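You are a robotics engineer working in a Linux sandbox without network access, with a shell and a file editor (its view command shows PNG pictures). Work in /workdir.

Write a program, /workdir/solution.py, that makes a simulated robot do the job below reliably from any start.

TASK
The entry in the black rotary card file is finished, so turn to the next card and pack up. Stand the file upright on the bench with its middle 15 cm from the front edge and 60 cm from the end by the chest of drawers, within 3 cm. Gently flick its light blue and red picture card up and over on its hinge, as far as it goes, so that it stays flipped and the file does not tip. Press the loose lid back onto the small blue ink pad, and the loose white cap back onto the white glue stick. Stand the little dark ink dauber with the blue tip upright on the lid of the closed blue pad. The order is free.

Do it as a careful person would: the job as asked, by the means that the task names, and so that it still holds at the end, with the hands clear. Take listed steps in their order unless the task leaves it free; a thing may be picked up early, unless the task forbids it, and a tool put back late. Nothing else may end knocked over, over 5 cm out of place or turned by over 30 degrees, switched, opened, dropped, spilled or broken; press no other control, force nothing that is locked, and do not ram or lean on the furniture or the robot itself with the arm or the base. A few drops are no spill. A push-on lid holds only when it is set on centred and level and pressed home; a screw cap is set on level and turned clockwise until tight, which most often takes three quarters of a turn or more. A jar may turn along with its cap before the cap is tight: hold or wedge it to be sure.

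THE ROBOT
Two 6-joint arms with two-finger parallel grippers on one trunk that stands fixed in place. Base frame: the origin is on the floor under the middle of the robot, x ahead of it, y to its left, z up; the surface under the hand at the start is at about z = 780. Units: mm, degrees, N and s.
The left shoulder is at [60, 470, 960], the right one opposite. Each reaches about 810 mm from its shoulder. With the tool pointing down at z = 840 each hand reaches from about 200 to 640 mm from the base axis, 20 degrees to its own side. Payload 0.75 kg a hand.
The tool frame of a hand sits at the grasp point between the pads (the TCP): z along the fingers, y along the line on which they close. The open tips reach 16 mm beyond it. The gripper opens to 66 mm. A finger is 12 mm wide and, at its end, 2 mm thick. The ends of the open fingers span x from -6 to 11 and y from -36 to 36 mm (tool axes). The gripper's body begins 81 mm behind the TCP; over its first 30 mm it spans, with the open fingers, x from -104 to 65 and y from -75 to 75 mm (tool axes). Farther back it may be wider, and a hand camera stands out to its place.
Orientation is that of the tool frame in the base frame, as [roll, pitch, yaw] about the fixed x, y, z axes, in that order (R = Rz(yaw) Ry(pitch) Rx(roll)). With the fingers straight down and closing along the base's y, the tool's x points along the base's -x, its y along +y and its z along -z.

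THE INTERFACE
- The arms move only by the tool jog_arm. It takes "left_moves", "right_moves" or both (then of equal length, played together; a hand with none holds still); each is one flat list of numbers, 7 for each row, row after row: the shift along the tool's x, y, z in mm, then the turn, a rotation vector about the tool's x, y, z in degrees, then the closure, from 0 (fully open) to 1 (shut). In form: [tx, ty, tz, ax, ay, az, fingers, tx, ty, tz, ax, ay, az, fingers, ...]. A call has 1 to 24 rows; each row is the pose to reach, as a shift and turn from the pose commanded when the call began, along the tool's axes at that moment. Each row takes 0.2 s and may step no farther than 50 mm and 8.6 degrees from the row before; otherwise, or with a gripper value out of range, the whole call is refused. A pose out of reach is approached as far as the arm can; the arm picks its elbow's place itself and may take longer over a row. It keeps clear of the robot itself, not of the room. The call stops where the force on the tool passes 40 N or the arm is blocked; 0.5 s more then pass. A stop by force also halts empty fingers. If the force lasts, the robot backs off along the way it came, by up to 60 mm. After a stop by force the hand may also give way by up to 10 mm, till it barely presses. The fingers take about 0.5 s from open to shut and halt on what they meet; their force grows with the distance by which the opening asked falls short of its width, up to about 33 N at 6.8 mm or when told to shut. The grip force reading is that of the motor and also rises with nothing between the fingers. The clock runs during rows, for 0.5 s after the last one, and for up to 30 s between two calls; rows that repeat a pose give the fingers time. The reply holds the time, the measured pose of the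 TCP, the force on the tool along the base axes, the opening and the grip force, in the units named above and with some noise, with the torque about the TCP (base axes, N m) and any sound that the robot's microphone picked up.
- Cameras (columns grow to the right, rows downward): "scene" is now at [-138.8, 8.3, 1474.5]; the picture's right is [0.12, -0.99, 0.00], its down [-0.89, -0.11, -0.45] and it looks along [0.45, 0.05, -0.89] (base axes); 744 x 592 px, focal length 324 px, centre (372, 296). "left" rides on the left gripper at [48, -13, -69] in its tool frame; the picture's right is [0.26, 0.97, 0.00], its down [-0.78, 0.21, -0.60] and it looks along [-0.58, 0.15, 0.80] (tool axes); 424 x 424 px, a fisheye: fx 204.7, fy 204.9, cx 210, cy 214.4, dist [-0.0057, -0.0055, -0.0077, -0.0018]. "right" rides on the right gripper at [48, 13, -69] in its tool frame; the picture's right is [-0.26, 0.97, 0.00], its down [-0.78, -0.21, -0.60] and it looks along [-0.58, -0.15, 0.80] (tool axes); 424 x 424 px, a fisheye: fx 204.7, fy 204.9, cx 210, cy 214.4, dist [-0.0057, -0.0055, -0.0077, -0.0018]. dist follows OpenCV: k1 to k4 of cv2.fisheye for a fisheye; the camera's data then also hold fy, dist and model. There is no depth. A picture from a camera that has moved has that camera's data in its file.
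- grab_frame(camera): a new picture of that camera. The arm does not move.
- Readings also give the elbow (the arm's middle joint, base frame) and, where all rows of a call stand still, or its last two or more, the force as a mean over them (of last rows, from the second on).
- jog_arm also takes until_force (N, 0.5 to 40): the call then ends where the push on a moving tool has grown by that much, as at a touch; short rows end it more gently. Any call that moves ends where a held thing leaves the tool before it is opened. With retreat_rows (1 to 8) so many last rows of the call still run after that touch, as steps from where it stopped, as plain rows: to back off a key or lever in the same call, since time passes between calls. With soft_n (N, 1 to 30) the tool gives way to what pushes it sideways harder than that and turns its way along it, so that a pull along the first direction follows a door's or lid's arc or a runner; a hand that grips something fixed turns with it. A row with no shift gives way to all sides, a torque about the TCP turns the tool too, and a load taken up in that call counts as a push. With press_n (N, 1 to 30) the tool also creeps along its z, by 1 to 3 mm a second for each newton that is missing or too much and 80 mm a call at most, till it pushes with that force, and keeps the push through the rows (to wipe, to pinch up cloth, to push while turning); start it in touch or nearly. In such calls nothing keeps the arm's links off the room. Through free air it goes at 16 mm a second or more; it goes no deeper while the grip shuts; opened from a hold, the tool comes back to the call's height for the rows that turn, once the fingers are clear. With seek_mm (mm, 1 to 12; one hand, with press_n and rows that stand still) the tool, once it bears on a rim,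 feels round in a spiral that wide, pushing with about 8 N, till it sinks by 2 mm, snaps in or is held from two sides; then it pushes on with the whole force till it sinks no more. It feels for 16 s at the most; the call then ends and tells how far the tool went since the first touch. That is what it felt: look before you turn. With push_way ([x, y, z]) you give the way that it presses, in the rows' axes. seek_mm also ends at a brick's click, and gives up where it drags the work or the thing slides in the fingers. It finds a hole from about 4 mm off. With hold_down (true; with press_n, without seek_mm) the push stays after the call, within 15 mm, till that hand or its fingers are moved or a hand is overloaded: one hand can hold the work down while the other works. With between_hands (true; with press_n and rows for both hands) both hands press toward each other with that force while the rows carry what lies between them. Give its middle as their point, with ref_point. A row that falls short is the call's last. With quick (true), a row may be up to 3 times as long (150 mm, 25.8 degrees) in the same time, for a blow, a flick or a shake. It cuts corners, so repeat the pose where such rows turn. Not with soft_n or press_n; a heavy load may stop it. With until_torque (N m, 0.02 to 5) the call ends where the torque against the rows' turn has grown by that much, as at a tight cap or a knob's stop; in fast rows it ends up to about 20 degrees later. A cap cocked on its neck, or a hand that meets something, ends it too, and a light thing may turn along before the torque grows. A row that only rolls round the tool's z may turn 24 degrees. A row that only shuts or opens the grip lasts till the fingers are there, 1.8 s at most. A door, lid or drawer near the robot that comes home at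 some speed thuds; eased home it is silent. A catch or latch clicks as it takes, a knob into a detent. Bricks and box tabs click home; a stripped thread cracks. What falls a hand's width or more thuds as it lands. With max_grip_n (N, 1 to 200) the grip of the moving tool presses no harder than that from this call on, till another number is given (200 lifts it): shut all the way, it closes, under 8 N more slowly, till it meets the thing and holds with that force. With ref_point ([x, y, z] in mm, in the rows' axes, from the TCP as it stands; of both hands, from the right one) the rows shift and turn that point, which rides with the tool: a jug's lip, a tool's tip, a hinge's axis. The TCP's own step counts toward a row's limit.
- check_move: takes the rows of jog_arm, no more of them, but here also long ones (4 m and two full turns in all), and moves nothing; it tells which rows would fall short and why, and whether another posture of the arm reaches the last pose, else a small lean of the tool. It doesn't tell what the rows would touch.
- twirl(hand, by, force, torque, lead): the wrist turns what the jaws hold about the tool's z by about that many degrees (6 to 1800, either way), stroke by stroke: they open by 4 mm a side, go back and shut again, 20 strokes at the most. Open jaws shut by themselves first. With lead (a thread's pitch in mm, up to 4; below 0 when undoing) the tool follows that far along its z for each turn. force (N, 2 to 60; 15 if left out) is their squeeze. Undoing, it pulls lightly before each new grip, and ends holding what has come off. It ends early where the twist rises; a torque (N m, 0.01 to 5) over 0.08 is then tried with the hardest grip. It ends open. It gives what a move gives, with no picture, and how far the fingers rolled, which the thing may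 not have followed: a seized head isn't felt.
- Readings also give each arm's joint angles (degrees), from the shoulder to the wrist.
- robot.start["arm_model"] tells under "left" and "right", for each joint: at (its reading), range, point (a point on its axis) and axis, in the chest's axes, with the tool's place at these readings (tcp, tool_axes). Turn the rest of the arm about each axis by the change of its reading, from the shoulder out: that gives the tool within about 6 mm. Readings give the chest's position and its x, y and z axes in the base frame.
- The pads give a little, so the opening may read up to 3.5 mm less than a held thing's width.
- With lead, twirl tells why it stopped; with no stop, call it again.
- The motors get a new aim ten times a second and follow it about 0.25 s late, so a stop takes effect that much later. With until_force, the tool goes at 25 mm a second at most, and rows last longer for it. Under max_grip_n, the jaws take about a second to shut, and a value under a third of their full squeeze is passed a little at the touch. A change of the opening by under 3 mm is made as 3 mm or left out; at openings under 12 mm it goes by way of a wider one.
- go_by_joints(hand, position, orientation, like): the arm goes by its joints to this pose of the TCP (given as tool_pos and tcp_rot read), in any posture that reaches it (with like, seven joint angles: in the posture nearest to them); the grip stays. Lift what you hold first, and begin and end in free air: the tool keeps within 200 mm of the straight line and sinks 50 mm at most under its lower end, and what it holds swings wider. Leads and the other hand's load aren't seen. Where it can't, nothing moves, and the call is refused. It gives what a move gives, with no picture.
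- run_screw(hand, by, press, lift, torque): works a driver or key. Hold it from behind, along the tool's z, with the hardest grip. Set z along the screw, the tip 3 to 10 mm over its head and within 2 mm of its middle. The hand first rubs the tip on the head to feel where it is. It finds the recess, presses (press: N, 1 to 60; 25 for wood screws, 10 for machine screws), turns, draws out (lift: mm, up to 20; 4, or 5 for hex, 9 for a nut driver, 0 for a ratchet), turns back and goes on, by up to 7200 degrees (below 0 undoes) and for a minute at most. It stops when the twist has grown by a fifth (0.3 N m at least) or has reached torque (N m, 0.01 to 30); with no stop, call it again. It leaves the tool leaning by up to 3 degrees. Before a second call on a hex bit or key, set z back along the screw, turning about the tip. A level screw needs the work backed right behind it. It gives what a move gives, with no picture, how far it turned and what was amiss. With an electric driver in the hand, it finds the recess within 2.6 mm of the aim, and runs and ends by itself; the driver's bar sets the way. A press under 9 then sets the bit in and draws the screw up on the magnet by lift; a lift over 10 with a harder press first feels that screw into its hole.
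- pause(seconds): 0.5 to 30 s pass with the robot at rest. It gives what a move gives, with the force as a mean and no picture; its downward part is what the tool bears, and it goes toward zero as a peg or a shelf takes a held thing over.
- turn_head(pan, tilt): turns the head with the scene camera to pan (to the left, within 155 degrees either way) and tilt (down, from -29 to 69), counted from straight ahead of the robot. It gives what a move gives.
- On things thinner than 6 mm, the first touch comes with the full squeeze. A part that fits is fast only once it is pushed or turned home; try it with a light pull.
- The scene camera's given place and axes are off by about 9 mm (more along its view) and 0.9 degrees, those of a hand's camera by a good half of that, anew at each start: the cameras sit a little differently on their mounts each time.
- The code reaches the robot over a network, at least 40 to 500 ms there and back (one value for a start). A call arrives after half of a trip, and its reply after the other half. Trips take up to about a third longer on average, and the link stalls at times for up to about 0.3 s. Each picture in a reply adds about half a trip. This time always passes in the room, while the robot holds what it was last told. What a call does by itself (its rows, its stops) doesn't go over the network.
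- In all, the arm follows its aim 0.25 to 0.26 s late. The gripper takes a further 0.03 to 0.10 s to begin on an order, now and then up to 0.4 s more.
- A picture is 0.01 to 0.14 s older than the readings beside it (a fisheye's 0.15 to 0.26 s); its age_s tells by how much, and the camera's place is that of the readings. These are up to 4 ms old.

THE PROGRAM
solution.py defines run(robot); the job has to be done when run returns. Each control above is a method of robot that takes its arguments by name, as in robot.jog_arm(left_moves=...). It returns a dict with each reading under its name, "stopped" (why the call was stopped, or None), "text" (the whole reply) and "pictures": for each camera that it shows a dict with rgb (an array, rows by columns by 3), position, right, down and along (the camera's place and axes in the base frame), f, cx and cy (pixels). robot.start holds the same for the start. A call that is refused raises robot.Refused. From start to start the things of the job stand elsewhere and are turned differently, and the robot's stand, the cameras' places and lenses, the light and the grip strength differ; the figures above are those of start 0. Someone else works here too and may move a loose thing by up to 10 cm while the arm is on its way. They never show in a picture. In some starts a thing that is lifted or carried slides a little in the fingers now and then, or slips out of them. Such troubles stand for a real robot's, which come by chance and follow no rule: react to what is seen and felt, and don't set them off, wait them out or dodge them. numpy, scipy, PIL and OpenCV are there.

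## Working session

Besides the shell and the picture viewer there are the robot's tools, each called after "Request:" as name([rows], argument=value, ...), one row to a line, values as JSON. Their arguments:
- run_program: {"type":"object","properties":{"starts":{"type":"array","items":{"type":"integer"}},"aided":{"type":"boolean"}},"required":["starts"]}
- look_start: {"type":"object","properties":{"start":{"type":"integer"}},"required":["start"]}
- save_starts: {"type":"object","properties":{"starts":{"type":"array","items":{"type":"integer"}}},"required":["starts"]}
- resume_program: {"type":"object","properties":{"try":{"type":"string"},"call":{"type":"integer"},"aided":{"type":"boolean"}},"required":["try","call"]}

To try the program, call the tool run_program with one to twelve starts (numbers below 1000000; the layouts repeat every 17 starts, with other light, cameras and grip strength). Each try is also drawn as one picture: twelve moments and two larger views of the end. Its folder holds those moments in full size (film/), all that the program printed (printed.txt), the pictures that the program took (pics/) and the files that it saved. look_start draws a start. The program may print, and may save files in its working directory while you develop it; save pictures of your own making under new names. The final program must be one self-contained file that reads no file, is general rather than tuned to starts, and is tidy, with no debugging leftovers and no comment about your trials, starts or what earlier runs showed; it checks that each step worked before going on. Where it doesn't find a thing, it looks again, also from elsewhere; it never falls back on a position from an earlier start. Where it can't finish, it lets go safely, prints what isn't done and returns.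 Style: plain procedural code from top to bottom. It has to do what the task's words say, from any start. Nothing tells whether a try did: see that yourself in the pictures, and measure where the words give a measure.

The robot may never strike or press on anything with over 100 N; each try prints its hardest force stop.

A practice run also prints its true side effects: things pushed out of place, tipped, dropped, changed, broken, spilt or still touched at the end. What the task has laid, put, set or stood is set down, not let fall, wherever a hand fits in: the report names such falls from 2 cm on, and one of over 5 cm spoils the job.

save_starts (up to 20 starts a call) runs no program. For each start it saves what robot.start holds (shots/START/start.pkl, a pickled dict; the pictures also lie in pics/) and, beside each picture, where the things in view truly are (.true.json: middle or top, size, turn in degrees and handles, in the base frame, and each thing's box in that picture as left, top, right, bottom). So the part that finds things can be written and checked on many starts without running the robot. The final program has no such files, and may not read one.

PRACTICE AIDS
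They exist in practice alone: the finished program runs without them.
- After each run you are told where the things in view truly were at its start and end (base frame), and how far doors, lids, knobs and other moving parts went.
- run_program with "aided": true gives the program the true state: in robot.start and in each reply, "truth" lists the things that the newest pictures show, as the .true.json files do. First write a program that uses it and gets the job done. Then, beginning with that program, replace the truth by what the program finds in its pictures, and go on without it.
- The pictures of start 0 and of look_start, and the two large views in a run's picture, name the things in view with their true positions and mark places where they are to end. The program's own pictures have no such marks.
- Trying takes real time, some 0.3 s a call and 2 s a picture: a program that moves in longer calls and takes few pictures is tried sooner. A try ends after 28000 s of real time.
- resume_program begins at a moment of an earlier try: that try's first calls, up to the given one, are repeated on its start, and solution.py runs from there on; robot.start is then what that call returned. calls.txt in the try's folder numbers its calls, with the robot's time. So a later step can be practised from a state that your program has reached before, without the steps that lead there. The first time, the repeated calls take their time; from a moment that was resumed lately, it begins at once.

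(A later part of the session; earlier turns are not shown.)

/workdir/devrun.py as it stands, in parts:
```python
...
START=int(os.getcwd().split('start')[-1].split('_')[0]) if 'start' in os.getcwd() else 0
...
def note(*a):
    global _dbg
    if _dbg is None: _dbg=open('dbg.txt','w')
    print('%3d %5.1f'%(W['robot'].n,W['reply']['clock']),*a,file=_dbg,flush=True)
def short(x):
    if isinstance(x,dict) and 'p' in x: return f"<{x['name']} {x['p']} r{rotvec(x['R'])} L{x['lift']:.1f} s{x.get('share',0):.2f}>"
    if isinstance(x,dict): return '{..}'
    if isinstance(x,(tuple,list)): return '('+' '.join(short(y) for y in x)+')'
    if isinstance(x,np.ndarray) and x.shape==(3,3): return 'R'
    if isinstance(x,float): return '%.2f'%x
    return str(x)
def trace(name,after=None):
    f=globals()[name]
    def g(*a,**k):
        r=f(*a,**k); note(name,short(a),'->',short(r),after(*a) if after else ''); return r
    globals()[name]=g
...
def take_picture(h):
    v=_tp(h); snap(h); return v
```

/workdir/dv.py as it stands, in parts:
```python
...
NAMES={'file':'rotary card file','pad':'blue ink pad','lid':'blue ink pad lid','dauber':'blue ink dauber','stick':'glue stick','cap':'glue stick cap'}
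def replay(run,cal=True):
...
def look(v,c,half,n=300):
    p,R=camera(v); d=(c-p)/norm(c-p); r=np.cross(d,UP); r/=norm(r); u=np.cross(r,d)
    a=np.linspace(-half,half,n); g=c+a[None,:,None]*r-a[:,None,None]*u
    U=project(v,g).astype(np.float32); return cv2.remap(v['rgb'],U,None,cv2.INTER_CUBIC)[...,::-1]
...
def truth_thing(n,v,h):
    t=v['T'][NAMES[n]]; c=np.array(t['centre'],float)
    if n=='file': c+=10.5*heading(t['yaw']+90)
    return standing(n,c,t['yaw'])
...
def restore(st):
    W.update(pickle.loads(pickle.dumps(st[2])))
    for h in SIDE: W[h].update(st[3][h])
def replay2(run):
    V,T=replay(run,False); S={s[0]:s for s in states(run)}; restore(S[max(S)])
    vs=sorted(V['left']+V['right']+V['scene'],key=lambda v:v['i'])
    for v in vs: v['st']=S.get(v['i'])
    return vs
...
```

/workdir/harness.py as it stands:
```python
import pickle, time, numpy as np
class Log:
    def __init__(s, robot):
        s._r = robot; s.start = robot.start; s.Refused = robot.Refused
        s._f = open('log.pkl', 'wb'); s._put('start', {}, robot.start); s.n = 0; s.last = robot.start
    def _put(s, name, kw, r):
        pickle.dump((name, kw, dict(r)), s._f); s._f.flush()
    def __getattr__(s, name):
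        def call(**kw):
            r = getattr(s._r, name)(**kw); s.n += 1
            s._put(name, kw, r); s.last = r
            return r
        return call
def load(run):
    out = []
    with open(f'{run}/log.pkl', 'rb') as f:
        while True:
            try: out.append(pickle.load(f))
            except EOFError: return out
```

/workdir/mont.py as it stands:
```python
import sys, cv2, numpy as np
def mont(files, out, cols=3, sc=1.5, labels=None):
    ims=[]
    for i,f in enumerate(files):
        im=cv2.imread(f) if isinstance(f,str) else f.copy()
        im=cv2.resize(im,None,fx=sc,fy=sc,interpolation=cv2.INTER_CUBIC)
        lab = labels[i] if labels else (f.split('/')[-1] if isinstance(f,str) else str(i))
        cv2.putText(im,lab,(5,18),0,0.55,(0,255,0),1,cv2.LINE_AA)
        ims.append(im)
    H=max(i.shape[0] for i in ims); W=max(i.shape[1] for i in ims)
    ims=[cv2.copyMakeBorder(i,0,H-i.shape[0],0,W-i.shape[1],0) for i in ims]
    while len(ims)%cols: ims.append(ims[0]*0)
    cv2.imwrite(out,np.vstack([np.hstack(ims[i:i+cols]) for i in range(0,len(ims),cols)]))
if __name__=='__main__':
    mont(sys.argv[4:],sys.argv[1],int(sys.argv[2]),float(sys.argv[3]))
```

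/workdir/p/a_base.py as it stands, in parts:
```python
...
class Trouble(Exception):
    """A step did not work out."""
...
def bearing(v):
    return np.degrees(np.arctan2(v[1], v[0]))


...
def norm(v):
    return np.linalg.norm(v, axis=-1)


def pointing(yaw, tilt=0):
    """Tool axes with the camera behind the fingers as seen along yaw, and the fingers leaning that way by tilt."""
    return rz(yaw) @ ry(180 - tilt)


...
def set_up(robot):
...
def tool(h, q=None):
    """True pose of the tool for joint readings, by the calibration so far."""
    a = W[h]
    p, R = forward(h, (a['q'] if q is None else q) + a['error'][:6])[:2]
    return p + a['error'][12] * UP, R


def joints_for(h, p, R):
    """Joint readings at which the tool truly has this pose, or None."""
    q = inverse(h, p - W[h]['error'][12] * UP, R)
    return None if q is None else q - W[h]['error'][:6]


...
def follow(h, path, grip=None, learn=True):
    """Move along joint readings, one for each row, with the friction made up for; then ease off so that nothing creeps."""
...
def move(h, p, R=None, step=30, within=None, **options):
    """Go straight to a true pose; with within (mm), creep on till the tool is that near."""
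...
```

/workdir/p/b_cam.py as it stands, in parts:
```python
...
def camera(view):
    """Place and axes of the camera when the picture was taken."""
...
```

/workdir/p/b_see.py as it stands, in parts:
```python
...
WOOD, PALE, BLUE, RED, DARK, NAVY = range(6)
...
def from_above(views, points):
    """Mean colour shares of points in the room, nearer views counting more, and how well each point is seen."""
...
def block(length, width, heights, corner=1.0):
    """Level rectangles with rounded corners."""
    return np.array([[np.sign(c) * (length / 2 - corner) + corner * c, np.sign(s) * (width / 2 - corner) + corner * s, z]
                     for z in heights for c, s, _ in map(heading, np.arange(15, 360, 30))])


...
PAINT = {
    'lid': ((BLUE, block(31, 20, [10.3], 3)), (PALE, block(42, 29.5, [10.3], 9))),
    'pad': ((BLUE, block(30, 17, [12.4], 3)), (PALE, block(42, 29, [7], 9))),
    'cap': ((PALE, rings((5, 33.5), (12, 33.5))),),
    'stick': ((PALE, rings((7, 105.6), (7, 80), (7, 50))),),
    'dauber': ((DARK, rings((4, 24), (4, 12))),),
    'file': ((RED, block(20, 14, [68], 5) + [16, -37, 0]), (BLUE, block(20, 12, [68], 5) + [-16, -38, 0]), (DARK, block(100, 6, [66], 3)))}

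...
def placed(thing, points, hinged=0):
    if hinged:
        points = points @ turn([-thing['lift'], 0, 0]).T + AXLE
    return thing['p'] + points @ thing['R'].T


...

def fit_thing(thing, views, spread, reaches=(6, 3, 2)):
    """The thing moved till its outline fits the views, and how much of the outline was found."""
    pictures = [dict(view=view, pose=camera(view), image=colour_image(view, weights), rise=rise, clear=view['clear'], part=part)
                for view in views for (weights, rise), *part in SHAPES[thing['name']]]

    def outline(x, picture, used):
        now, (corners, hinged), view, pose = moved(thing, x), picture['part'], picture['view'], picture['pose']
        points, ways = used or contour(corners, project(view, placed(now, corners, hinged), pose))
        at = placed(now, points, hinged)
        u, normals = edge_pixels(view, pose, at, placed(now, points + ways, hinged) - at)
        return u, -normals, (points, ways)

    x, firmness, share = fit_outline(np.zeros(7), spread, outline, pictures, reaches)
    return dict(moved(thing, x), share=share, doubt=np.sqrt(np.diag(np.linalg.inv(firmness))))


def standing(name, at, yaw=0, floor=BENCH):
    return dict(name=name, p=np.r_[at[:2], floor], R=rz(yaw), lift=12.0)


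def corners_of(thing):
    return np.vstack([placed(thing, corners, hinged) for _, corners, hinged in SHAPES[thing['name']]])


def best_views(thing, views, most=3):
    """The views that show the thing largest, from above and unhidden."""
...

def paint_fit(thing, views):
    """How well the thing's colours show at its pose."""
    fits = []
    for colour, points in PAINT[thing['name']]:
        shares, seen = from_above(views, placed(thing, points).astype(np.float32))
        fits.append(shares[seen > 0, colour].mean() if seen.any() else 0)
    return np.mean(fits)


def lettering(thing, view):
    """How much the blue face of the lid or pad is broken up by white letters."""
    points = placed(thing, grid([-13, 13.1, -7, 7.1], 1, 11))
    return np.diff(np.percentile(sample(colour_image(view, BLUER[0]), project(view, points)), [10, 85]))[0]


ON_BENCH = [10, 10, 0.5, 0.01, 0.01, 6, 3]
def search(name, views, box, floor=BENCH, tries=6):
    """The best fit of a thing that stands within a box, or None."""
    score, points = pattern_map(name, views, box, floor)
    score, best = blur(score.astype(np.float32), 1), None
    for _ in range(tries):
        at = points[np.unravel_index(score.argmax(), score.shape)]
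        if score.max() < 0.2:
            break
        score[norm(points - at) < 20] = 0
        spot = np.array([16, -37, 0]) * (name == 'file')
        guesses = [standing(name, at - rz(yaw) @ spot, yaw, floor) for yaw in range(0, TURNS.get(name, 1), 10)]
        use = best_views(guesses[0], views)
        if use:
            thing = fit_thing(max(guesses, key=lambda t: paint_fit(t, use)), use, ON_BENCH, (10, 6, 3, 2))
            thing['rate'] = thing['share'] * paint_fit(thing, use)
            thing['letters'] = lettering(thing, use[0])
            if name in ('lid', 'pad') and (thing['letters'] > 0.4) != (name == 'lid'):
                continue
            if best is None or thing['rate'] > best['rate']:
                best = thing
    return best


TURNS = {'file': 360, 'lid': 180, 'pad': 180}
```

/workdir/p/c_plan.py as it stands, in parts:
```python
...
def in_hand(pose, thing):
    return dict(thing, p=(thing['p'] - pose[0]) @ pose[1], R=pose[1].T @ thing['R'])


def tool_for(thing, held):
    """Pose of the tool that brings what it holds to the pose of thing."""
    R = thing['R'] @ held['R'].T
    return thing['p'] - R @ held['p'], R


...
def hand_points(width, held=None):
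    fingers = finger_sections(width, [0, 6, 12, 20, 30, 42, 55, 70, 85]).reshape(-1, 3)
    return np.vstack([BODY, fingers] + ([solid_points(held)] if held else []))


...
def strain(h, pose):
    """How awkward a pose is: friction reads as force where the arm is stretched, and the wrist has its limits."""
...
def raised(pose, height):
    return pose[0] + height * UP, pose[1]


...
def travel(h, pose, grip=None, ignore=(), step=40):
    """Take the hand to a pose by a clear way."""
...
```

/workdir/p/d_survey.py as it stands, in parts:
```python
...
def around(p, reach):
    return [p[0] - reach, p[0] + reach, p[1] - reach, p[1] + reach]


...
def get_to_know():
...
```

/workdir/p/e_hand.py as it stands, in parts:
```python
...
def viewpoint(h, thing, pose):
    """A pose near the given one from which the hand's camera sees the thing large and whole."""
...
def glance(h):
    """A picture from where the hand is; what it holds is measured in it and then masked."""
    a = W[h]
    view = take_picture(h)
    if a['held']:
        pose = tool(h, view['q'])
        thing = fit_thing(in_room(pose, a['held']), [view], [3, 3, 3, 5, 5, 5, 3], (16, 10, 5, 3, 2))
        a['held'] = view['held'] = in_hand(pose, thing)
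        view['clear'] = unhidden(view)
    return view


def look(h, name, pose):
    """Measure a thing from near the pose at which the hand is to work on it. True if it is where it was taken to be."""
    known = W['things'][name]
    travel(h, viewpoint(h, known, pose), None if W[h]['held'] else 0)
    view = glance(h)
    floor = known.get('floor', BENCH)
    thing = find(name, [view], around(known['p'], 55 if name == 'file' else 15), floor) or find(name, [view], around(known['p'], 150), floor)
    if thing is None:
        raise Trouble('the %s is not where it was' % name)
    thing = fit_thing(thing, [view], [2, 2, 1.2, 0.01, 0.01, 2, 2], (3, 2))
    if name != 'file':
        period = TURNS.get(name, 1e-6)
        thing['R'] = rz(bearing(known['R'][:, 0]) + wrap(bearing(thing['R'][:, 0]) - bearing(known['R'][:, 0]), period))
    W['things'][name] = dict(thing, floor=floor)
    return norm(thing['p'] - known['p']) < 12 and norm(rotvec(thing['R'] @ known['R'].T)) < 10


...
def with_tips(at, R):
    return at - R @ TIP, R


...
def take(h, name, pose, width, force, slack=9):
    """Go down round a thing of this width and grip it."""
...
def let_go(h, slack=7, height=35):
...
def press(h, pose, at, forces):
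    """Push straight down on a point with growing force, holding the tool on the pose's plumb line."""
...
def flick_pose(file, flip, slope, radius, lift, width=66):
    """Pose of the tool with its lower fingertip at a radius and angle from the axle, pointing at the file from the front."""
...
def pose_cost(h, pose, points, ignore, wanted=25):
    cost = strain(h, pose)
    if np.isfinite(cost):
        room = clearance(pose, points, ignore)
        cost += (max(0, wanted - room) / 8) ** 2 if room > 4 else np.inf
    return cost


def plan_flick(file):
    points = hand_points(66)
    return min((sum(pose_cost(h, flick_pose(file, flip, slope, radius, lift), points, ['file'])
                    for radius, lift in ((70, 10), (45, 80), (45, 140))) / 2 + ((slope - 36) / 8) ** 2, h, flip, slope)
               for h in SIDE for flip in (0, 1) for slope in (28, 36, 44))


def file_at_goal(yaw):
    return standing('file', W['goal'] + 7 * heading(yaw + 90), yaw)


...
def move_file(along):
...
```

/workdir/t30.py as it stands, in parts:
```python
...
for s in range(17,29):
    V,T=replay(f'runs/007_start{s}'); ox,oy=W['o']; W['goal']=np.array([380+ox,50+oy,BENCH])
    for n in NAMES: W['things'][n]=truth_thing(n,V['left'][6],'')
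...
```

View /workdir/v/a.png

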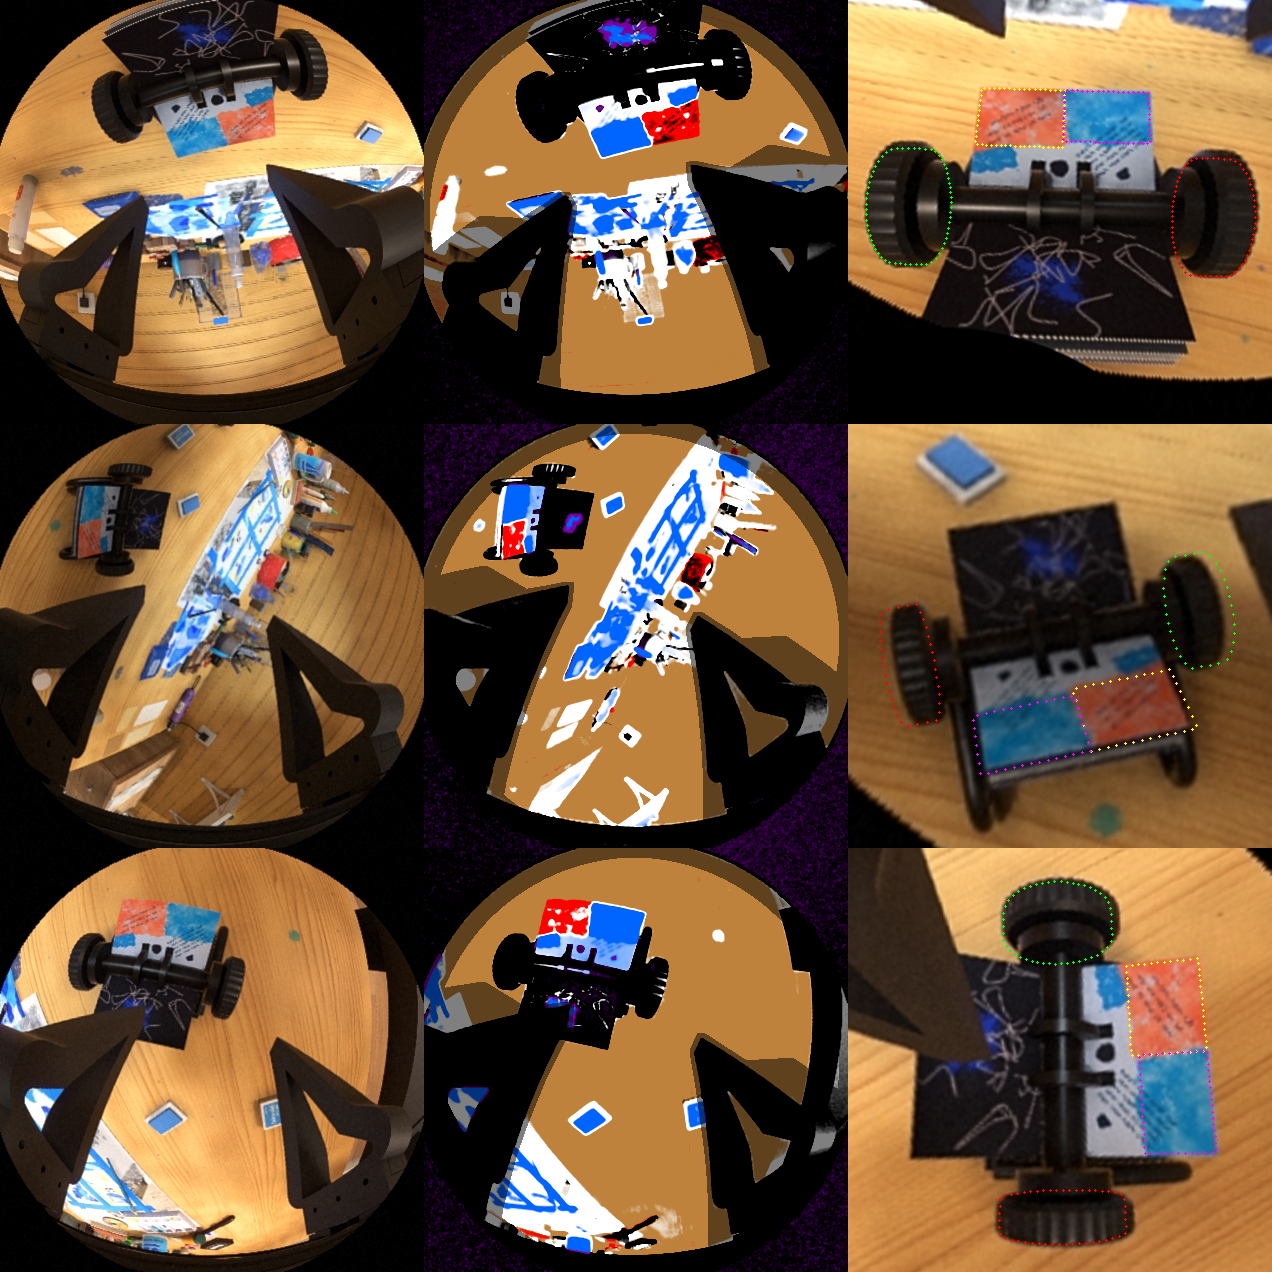

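```bash
cd /workdir; python - <<'E'
s=open('p/b_see.py').read()
a=s.index("def paint_fit("); b=s.index("def lettering(")
s=s[:a]+'''def paint_fit(things, views):
    """How well a thing's colours show at each of several poses."""
    fits = []
    for colour, points in PAINT[things[0]['name']]:
        shares, seen = from_above(views, np.array([placed(thing, points) for thing in things], np.float32))
        fits.append(shares[..., colour].sum(1) / np.maximum((seen > 0).sum(1), 0.6 * len(points)))
    return np.mean(fits, 0)


def first_guess(name, at, floor, views):
    """The pose near a point of its pattern at which the thing's colours fit best."""
    spot = np.array([16, -37, 0]) * (name == 'file')
    tried = np.array([[*at[:2], yaw] for yaw in range(0, TURNS.get(name, 1), 10)])
    for spans in ([], [8, 8, 20], [3, 3, 8]) if name in TURNS else ([],):
        if spans:
            tried = best + (np.array(list(np.ndindex(5, 5, 5))) / 2 - 1) * spans
        fits = paint_fit([standing(name, [x, y, 0] - rz(yaw) @ spot, yaw, floor) for x, y, yaw in tried], views)
        best = tried[fits > fits.max() - 0.02].mean(0) if spans else tried[fits.argmax()]
    return standing(name, [*best[:2], 0] - rz(best[2]) @ spot, best[2], floor)


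'''+s[b:]
a=s.index("        spot = np.array([16, -37, 0]) * (name == 'file')\n        guesses"); b=s.index("            thing['letters']")
s=s[:a]+'''        thing = first_guess(name, at, floor, views)
        use = best_views(thing, views)
        if use:
            thing = fit_thing(thing, use, ON_BENCH, 8)
            thing['rate'] = thing['share'] * paint_fit([thing], use)[0]
'''+s[b:]
s=s.replace('''def fit_thing(thing, views, spread, reaches=(6, 3, 2)):
    """The thing moved till its outline fits the views, and how much of the outline was found."""
''','''def fit_thing(thing, views, spread, reach):
    """The thing moved till its outline, sought within reach (mm), fits the views; share tells how much of it was found."""
    scale = max(view['f'] / norm(camera(view)[0] - corners_of(thing).mean(0)) for view in views)
    reaches = np.round(np.geomspace(max(3, reach * scale), 2, 5))
''')
s=s.replace("""((RED, block(20, 14, [68], 5) + [16, -37, 0]), (BLUE, block(20, 12, [68], 5) + [-16, -38, 0]), (DARK, block(100, 6, [66], 3)))""",
"""((RED, block(27, 18, [68], 6) + [16.5, -36.5, 0]), (BLUE, block(27, 16, [68], 6) + [-16.5, -38, 0]), (DARK, block(106, 20, [62], 5)))""")
open('p/b_see.py','w').write(s)
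s=open('p/e_hand.py').read()
s=s.replace("[3, 3, 3, 5, 5, 5, 3], (16, 10, 5, 3, 2))","[3, 3, 3, 5, 5, 5, 3], 6)").replace("0.01, 2, 2], (3, 2))","0.01, 2, 2], 1)")
s+='''

# ---------------------------------------------------------------- lid, cap and dauber

# what it goes on, the height of its foot on that, and the height of the fingertips on it
STACKS = {'lid': ('pad', 6.8, 2.5), 'cap': ('stick', 85, 18), 'dauber': ('lid', 10.3, 7)}


def side_grip(thing, yaw, tilt):
    """Pose of the tool with the fingers on both sides of a small thing, and its width between them."""
    name = thing['name']
    height = STACKS[name][2] + 5 * abs(np.sin(np.radians(tilt)))
    width = {'lid': 46.4 if yaw % 180 else 33.3, 'cap': 31.6, 'dauber': 16}[name]
    return with_tips(thing['p'] + height * UP, pointing(bearing(thing['R'][:, 0]) + yaw, tilt)), width


def seated(name, yaw):
    base, height, _ = STACKS[name]
    base = W['things'][base]
    return standing(name, base['p'], bearing(base['R'][:, 0]) + yaw, base['p'][2] + height)


def seat_yaws(name):
    return (0, 180) if name == 'lid' else range(0, 360, 15)


def seat_costs(h, held, width):
    """For each way to turn the held thing on its base, the cost and the tool's pose."""
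    name, points = held['name'], hand_points(width + 14)
    poses = [(yaw, tool_for(seated(name, yaw), held)) for yaw in seat_yaws(name)]
    return [(pose_cost(h, pose, points, [name, STACKS[name][0], 'pad']) + strain(h, raised(pose, 25)), yaw) for yaw, pose in poses]


def plan_stack(name):
    thing, plans = W['things'][name], []
    for h in SIDE:
        for tilt in (0, 12, -12, 24, -24, 34, -34, 42):
            ends = {}
            for yaw in range(0, 360, 90 if name == 'lid' else 15):
                pose, width = side_grip(thing, yaw, tilt)
                cost = pose_cost(h, pose, hand_points(width + 18), [name]) + (tilt / 20) ** 2 + 0.5 * (width > 40)
                kind = yaw if name == 'lid' else 0
                if np.isfinite(cost):
                    if kind not in ends:
                        ends[kind] = min(seat_costs(h, in_hand(pose, thing), width))[0]
                    plans.append((cost + ends[kind] + (joints_for(h, *pose)[5] / 200) ** 2, h, yaw, tilt))
    if not plans or not np.isfinite(min(plans)[0]):
        raise Trouble('no way to put the %s on' % name)
    return min(plans)


def stack(name, force):
    for _ in range(3):
        cost, h, yaw, tilt = plan_stack(name)
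        use(h)
        if look(h, name, side_grip(W['things'][name], yaw, tilt)[0]):
            break
    a = W[h]
    pose, width = side_grip(W['things'][name], yaw, tilt)
    take(h, name, pose, width, force)
    move(h, *raised(tool(h), 15), step=12)
    glance(h)
    for _ in range(3):
        options = []
        for cost, yaw in seat_costs(h, a['held'], width):
            if np.isfinite(cost):
                options.append((cost + ((joints_for(h, *tool_for(seated(name, yaw), a['held']))[5] - a['q'][5]) / 120) ** 2, yaw))
        yaw = min(options)[1]
        if look(h, STACKS[name][0], raised(tool_for(seated(name, yaw), a['held']), 16 if name == 'cap' else 0)):
            break
    lead_in = {'lid': 6, 'cap': 21, 'dauber': 0}[name]
    travel(h, raised(tool_for(seated(name, yaw), a['held']), lead_in + 14), ignore=[STACKS[name][0], 'pad'], step=20)
    glance(h)
    end = tool_for(seated(name, yaw), a['held'])
    move(h, *raised(end, lead_in + 4), step=8, within=0.8)
    take_picture(h)
    if name == 'dauber':
        move(h, *raised(end, -0.5), step=4, learn=False)
    else:
        move(h, *raised(end, lead_in / 2), step=4, within=1.2, learn=False)
        move(h, *end, step=4, learn=False)
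        press(h, end, seated(name, yaw)['p'], (4, 8, 12, 16, 20, 24, 28, 28))
        follow(h, [a['q']], learn=False)
    take_picture(h)
    let_go(h, height=45)
    take_picture(h)
'''
open('p/e_hand.py','w').write(s)
E
cat > solution.py <<'E'
exec(open('/workdir/devrun.py').read())
trace('plan_file'); trace('plan_stack'); trace('look',lambda h,n,p:short(W['things'][n])); trace('take',lambda h,*a:W[h]['width']); trace('let_go')
trace('glance',lambda h:short(W[h]['held']))
_send=send
def send(h,c,g,**k):
    _send(h,c,g,**k); r=W['reply']
    extra=[l for l in r['text'].split('\n') if not l.startswith(('clock','left','right','chest','head','stops'))]
    if extra or sys._getframe(1).f_code.co_name=='press': note('  ',sys._getframe(1).f_code.co_name,tool(h)[0],np.array(r[h+'_force']),r[h+'_width'],extra)
def flick():
    for _ in range(3):
        cost,h,flip,slope=plan_flick(W['things']['file']); note('flick',cost,h,flip,slope)
        use(h)
        if look(h,'file',flick_pose(W['things']['file'],flip,slope,60,30)): break
    file=W['things']['file']
    travel(h,flick_pose(file,flip,slope,68,file['lift']),0,['file'])
    move(h,*flick_pose(file,flip,slope,58,file['lift']-2),step=8,within=1)
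    v=take_picture(h); file=W['things']['file']=fit_thing(file,[v],[1,1,1,.01,.01,1,1.5],3); note(short(file))
    L=file['lift']-{17:2.3,24:5,27:8,23:2.3}.get(START,2.3)
    for r in (54,45.5):
        move(h,*flick_pose(file,flip,slope,r,L),step=4,within=0.8); take_picture(h); note(r,tool(h)[0]-flick_pose(file,flip,slope,r,L)[0])
    for L1 in (40,135):
        n=int((L1-L)/4)+1
        follow(h,[joints_for(h,*flick_pose(file,flip,slope,44,l)) for l in np.linspace(L,L1,n+1)[1:]]); L=L1; take_picture(h)
    move(h,*flick_pose(file,flip,slope,38,153),step=4,learn=False)
    move(h,*raised(tool(h),50)); take_picture(h)
    travel(h,viewpoint(h,file,flick_pose(file,flip,slope,60,100))); take_picture(h)
def run(robot):
    set_up(Log(robot))
    get_to_know()
    for job in (lambda:move_file(START%2==1),flick,lambda:stack('lid',200),lambda:stack('dauber',12),lambda:stack('cap',200)):
        try: job()
        except Exception:
            note(traceback.format_exc()[-400:],W['reply']['stopped']); print('FAILED')
            if any(W[h]['held'] for h in SIDE): return
E
cat > t31.py <<'E'
exec(open('dv.py').read())
for s in (17,24,27):
    v=replay2(f'runs/008_start{s}')[-1]; restore(v['st']); k=W['things']['file']; t=time.time()
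    th=search('file',[v],around(k['p'],55)); print(s,th and (th['share'],th['rate']),time.time()-t)
for s in range(17,29):
    V,T=replay(f'runs/007_start{s}'); ox,oy=W['o']; W['goal']=np.array([380+ox,50+oy,BENCH])
    for n in NAMES: W['things'][n]=truth_thing(n,V['left'][6],'')
    t=time.time(); W['things']['file']=file_at_goal(300); o=[plan_stack('lid')]; W['things']['lid']=seated('lid',0); o+=[plan_stack('dauber'),plan_stack('cap')]
    print(s,[(round(float(x[0]),1),*x[1:]) for x in o],round(time.time()-t,1))
E
python t31.py
```

```text
17 (np.float64(0.5964912280701754), np.float64(0.5810529335200437)) 0.49454402923583984
24 (np.float64(0.5579710144927537), np.float64(0.5370359357428436)) 0.302839994430542
27 (np.float64(0.6183574879227053), np.float64(0.5784876399058139)) 0.4538891315460205
17 [(0.8, 'left', 0, 12), (0.4, 'left', 315, -12), (0.6, 'right', 135, 12)] 0.3
18 [(0.4, 'left', 180, 0), (0.0, 'left', 105, 0), (2.0, 'right', 90, 24)] 0.3
19 [(0.6, 'left', 180, 0), (0.2, 'left', 285, 0), (0.5, 'right', 135, 12)] 0.3
20 [(2.5, 'left', 90, 12), (1.7, 'left', 165, -24), (0.0, 'right', 135, 0)] 0.3
21 [(0.4, 'left', 180, 0), (0.0, 'left', 120, 0), (0.4, 'right', 105, 12)] 0.3
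22 [(1.2, 'left', 180, -12), (0.7, 'left', 105, 12), (0.4, 'right', 135, 12)] 0.3
23 [(7.1, 'left', 180, -34), (1.8, 'left', 60, -12), (0.0, 'right', 135, 0)] 0.3
24 [(0.8, 'left', 180, 0), (0.4, 'left', 0, -12), (0.6, 'right', 105, 12)] 0.3
25 [(0.8, 'left', 0, 12), (0.4, 'left', 315, 0), (0.0, 'right', 135, 0)] 0.3
26 [(0.3, 'left', 180, 0), (0.0, 'left', 345, 0), (2.0, 'right', 180, 24)] 0.3
27 [(1.0, 'left', 90, -12), (0.5, 'left', 240, -12), (0.0, 'right', 135, 0)] 0.3
28 [(0.6, 'left', 0, 12), (0.4, 'left', 345, 12), (0.0, 'right', 135, 0)] 0.3
```

Request:
run_program(starts=[17,24,27,23], aided=true)

```text
start 17: the program ran to its end; ended at 272 s after 138 calls; force stops 1, the hardest at 40 N; side effects: glue stick is still touched; glue stick/cap is still touched; picture: runs/009_start17/film.png
truly, at the start (base frame, mm): rotary card file middle [454.0, -18.0, 817.0], turned 103.0 degrees; bench front strip top [360.0, 280.0, 780.0], turned -90.0 degrees; front art card middle [471.0, -14.0, 846.0], turned to 0.0 degrees (shut 0.0, open -138.0); blue ink pad middle [528.0, 213.0, 786.0], turned 83.0 degrees; glue stick middle [563.0, -268.0, 833.0], turned -42.0 degrees; blue ink dauber middle [396.0, 367.0, 793.0], turned 31.0 degrees; blue ink pad lid middle [400.0, 220.0, 785.0], turned -90.0 degrees; glue stick cap middle [380.0, -170.0, 797.0], turned -90.0 degrees; back art card middle [419.0, -26.0, 851.0], turned to -0.0 degrees (shut 0.0, open 138.0); card file knob middle [443.0, -20.0, 824.0], turned to -0.0 degrees (shut 0.0, open 360.0); wet wipes pack middle [667.0, -162.0, 788.0], turned -84.0 degrees; manila tag middle [675.0, -365.0, 780.0], turned -94.0 degrees
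truly, at the end (base frame, mm): rotary card file middle [380.0, 55.0, 817.0], turned 150.0 degrees; bench front strip top [360.0, 280.0, 780.0], turned -90.0 degrees; front art card middle [362.0, 25.0, 854.0], turned to -138.0 degrees (shut 0.0, open -138.0); blue ink pad middle [528.0, 214.0, 786.0], turned 85.0 degrees; glue stick middle [557.0, -269.0, 833.0], turned -33.0 degrees; blue ink dauber middle [396.0, 367.0, 793.0], turned 31.0 degrees; blue ink pad lid middle [528.0, 214.0, 794.0], turned -97.0 degrees; glue stick cap middle [557.0, -269.0, 886.0], turned -90.0 degrees; wet wipes pack middle [667.0, -162.0, 788.0], turned -84.0 degrees; manila tag middle [675.0, -365.0, 780.0], turned -94.0 degrees; kraft card middle [670.0, -485.0, 780.0], turned -87.0 degrees; stained wipe middle [786.0, -178.0, 780.0], its own corners [[749.0, -118.0, 780.0], [747.0, -221.0, 780.0], [807.0, -228.0, 780.0], [823.0, -134.0, 780.0]], 100% lying open; blank postcard middle [800.0, -375.0, 780.0], turned -2.0 degrees; white paper sheet middle [759.0, -70.0, 781.0], its own corners [[691.0, 26.0, 782.0], [711.0, -157.0, 780.0], [829.0, -174.0, 780.0], [805.0, 25.0, 782.0]], 100% lying open; blue roll-off sheet middle [786.0, -69.0, 782.0], its own corners [[671.0, 6.0, 783.0], [704.0, -178.0, 780.0], [772.0, -196.0, 781.0], [868.0, 10.0, 782.0]], 100% lying open; acrylic stamp block middle [835.0, -173.0, 786.0], turned -85.0 degrees
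truly, parts that move: front art card turns from 0 (shut) to -138 (open) degrees: 0 at the start, -138 to 0 on the way, -138 at the end; back art card turns from 0 (shut) to 138 (open) degrees: -0 at the start, -0 to -0 on the way, -0 at the end; card file knob turns from 0 (shut) to 360 (open) degrees: -0 at the start, -0.1 to 0.4 on the way, 0.2 at the end; water mister pump slides from 0 (shut) to 6 (open) mm: -0 at the start, -0 to -0 on the way, -0 at the end
FAILED
FAILED

start 24: the program ran to its end; ended at 271 s after 146 calls; force stops 1, the hardest at 41 N; side effects: glue stick is still touched; glue stick/cap is still touched; picture: runs/009_start24/film.png
truly, at the start (base frame, mm): rotary card file middle [478.0, 98.0, 817.0], turned -18.0 degrees; bench front strip top [360.0, 330.0, 780.0], turned -90.0 degrees; front art card middle [472.0, 81.0, 846.0], turned to 0.0 degrees (shut 0.0, open -138.0); blue ink pad middle [510.0, 202.0, 786.0], turned 61.0 degrees; glue stick middle [441.0, -133.0, 833.0], turned -164.0 degrees; blue ink dauber middle [436.0, 371.0, 793.0], turned -22.0 degrees; blue ink pad lid middle [400.0, 270.0, 785.0], turned -90.0 degrees; glue stick cap middle [380.0, -120.0, 797.0], turned -90.0 degrees; back art card middle [489.0, 133.0, 851.0], turned to -0.0 degrees (shut 0.0, open 138.0); card file knob middle [481.0, 109.0, 824.0], turned to -0.0 degrees (shut 0.0, open 360.0); wet wipes pack middle [667.0, -112.0, 788.0], turned -84.0 degrees; bottom tape strip middle [688.0, 313.0, 783.0], turned -90.0 degrees
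truly, at the end (base frame, mm): rotary card file middle [375.0, 95.0, 817.0], turned -61.0 degrees; bench front strip top [360.0, 330.0, 780.0], turned -90.0 degrees; front art card middle [406.0, 112.0, 853.0], turned to -138.0 degrees (shut 0.0, open -138.0); blue ink pad middle [510.0, 201.0, 786.0], turned 61.0 degrees; glue stick middle [439.0, -133.0, 833.0], turned -172.0 degrees; blue ink dauber middle [436.0, 371.0, 793.0], turned -22.0 degrees; blue ink pad lid middle [510.0, 201.0, 795.0], turned -119.0 degrees; glue stick cap middle [438.0, -133.0, 886.0], turned -99.0 degrees; card file knob middle [385.0, 100.0, 824.0], turned to -1.6 degrees (shut 0.0, open 360.0); back art card middle [407.0, 113.0, 850.0], turned to -0.0 degrees (shut 0.0, open 138.0); wet wipes pack middle [667.0, -112.0, 788.0], turned -84.0 degrees; manila tag middle [675.0, -315.0, 780.0], turned -94.0 degrees; white paper sheet middle [759.0, -20.0, 781.0], its own corners [[691.0, 76.0, 782.0], [711.0, -107.0, 780.0], [829.0, -124.0, 780.0], [805.0, 75.0, 782.0]], 100% lying open; stained wipe middle [786.0, -128.0, 780.0], its own corners [[749.0, -68.0, 780.0], [747.0, -171.0, 780.0], [807.0, -178.0, 780.0], [823.0, -84.0, 780.0]], 100% lying open; blue roll-off sheet middle [786.0, -19.0, 782.0], its own corners [[671.0, 56.0, 783.0], [704.0, -128.0, 780.0], [772.0, -146.0, 781.0], [868.0, 60.0, 782.0]], 100% lying open; short flat brush middle [771.0, 46.0, 785.0], turned -158.0 degrees
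truly, parts that move: front art card turns from 0 (shut) to -138 (open) degrees: 0 at the start, -138 to 0 on the way, -138 at the end; back art card turns from 0 (shut) to 138 (open) degrees: -0 at the start, -0 to -0 on the way, -0 at the end; card file knob turns from 0 (shut) to 360 (open) degrees: -0 at the start, -1.6 to 1.6 on the way, -1.6 at the end; water mister pump slides from 0 (shut) to 6 (open) mm: -0 at the start, -0 to -0 on the way, -0 at the end
FAILED
FAILED

start 27: the program ran to its end; ended at 232 s after 116 calls; force stops 1, the hardest at 40 N; side effects: blue pad/cap is still touched; picture: runs/009_start27/film.png
truly, at the start (base frame, mm): rotary card file middle [473.0, 23.0, 817.0], turned -30.0 degrees; bench front strip top [360.0, 280.0, 780.0], turned -90.0 degrees; front art card middle [464.0, 8.0, 846.0], turned to 0.0 degrees (shut 0.0, open -138.0); blue ink pad middle [531.0, 189.0, 786.0], turned 23.0 degrees; glue stick middle [512.0, -350.0, 833.0], turned 177.0 degrees; blue ink dauber middle [364.0, 293.0, 793.0], turned 79.0 degrees; blue ink pad lid middle [400.0, 220.0, 785.0], turned -90.0 degrees; back art card middle [491.0, 55.0, 851.0], turned to -0.0 degrees (shut 0.0, open 138.0); card file knob middle [479.0, 33.0, 824.0], turned to -0.0 degrees (shut 0.0, open 360.0); glue stick cap middle [380.0, -170.0, 797.0], turned -90.0 degrees
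truly, at the end (base frame, mm): rotary card file middle [382.0, 49.0, 817.0], turned -74.0 degrees; bench front strip top [360.0, 280.0, 780.0], turned -90.0 degrees; front art card middle [415.0, 58.0, 855.0], turned to -133.8 degrees (shut 0.0, open -138.0); blue ink pad middle [530.0, 190.0, 786.0], turned 23.0 degrees; glue stick middle [512.0, -350.0, 833.0], turned 177.0 degrees; blue ink dauber middle [364.0, 293.0, 793.0], turned 79.0 degrees; blue ink pad lid middle [530.0, 190.0, 793.0], turned 23.0 degrees; bottom tape strip middle [688.0, 263.0, 783.0], turned -90.0 degrees; back art card middle [417.0, 59.0, 851.0], turned to -0.0 degrees (shut 0.0, open 138.0); card file knob middle [392.0, 52.0, 824.0], turned to -1.1 degrees (shut 0.0, open 360.0); round paintbrush middle [682.0, 342.0, 787.0], turned 75.0 degrees; centre tape strip middle [776.0, 262.0, 782.0], turned -90.0 degrees; painted card sheet middle [771.0, 256.0, 782.0], turned -90.0 degrees; craft mat middle [782.0, 269.0, 781.0], turned -90.0 degrees; right tape strip middle [790.0, 116.0, 782.0], turned -90.0 degrees; middle tape strip middle [799.0, 266.0, 782.0], turned -90.0 degrees
truly, parts that move: front art card turns from 0 (shut) to -138 (open) degrees: 0 at the start, -133.8 to 0 on the way, -133.8 at the end; back art card turns from 0 (shut) to 138 (open) degrees: -0 at the start, -0 to -0 on the way, -0 at the end; card file knob turns from 0 (shut) to 360 (open) degrees: -0 at the start, -1.4 to -0 on the way, -1.1 at the end; water mister pump slides from 0 (shut) to 6 (open) mm: -0 at the start, -0 to -0 on the way, -0 at the end
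FAILED

start 23: the program ran to its end; ended at 339 s after 136 calls; force stops 0; side effects: blue dauber is still touched; picture: runs/009_start23/film.png
truly, at the start (base frame, mm): rotary card file middle [458.0, -100.0, 817.0], turned 0.0 degrees; bench front strip top [360.0, 280.0, 780.0], turned -90.0 degrees; front art card middle [458.0, -118.0, 846.0], turned to 0.0 degrees (shut 0.0, open -138.0); blue ink pad middle [473.0, 116.0, 786.0], turned 95.0 degrees; glue stick middle [499.0, -312.0, 833.0], turned 123.0 degrees; blue ink dauber middle [364.0, 306.0, 793.0], turned -86.0 degrees; blue ink pad lid middle [400.0, 220.0, 785.0], turned -90.0 degrees; glue stick cap middle [380.0, -170.0, 797.0], turned -90.0 degrees; back art card middle [458.0, -64.0, 851.0], turned to -0.0 degrees (shut 0.0, open 138.0); card file knob middle [458.0, -89.0, 824.0], turned to -0.0 degrees (shut 0.0, open 360.0); wet wipes pack middle [667.0, -161.0, 788.0], turned -84.0 degrees; manila tag middle [675.0, -365.0, 780.0], turned -94.0 degrees; bottom tape strip middle [688.0, 263.0, 783.0], turned -90.0 degrees
truly, at the end (base frame, mm): rotary card file middle [379.0, 55.0, 817.0], turned -75.0 degrees; bench front strip top [360.0, 280.0, 780.0], turned -90.0 degrees; front art card middle [413.0, 64.0, 853.0], turned to -138.0 degrees (shut 0.0, open -138.0); blue ink pad middle [473.0, 116.0, 786.0], turned 95.0 degrees; glue stick middle [499.0, -312.0, 833.0], turned 123.0 degrees; blue ink dauber middle [489.0, 148.0, 823.0], turned 8.0 degrees; blue ink pad lid middle [473.0, 116.0, 794.0], turned 95.0 degrees; back art card middle [414.0, 64.0, 851.0], turned to -0.0 degrees (shut 0.0, open 138.0); card file knob middle [389.0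, 57.0, 824.0], turned to -1.2 degrees (shut 0.0, open 360.0); bottom tape strip middle [688.0, 263.0, 783.0], turned -90.0 degrees; round paintbrush middle [682.0, 342.0, 787.0], turned 75.0 degrees; centre tape strip middle [776.0, 262.0, 782.0], turned -90.0 degrees; right tape strip middle [790.0, 116.0, 782.0], turned -90.0 degrees; painted card sheet middle [771.0, 256.0, 782.0], turned -90.0 degrees; short flat brush middle [771.0, -4.0, 785.0], turned -158.0 degrees; craft mat middle [782.0, 270.0, 781.0], turned -90.0 degrees
truly, parts that move: front art card turns from 0 (shut) to -138 (open) degrees: 0 at the start, -138 to 0 on the way, -138 at the end; back art card turns from 0 (shut) to 138 (open) degrees: -0 at the start, -0 to -0 on the way, -0 at the end; card file knob turns from 0 (shut) to 360 (open) degrees: -0 at the start, -1.2 to -0 on the way, -1.2 at the end; water mister pump slides from 0 (shut) to 6 (open) mm: -0 at the start, -0 to -0 on the way, -0 at the end; punch button slides from 0 (shut) to 4 (open) mm: -0 at the start, -0 to -0 on the way, -0 at the end
FAILED
```

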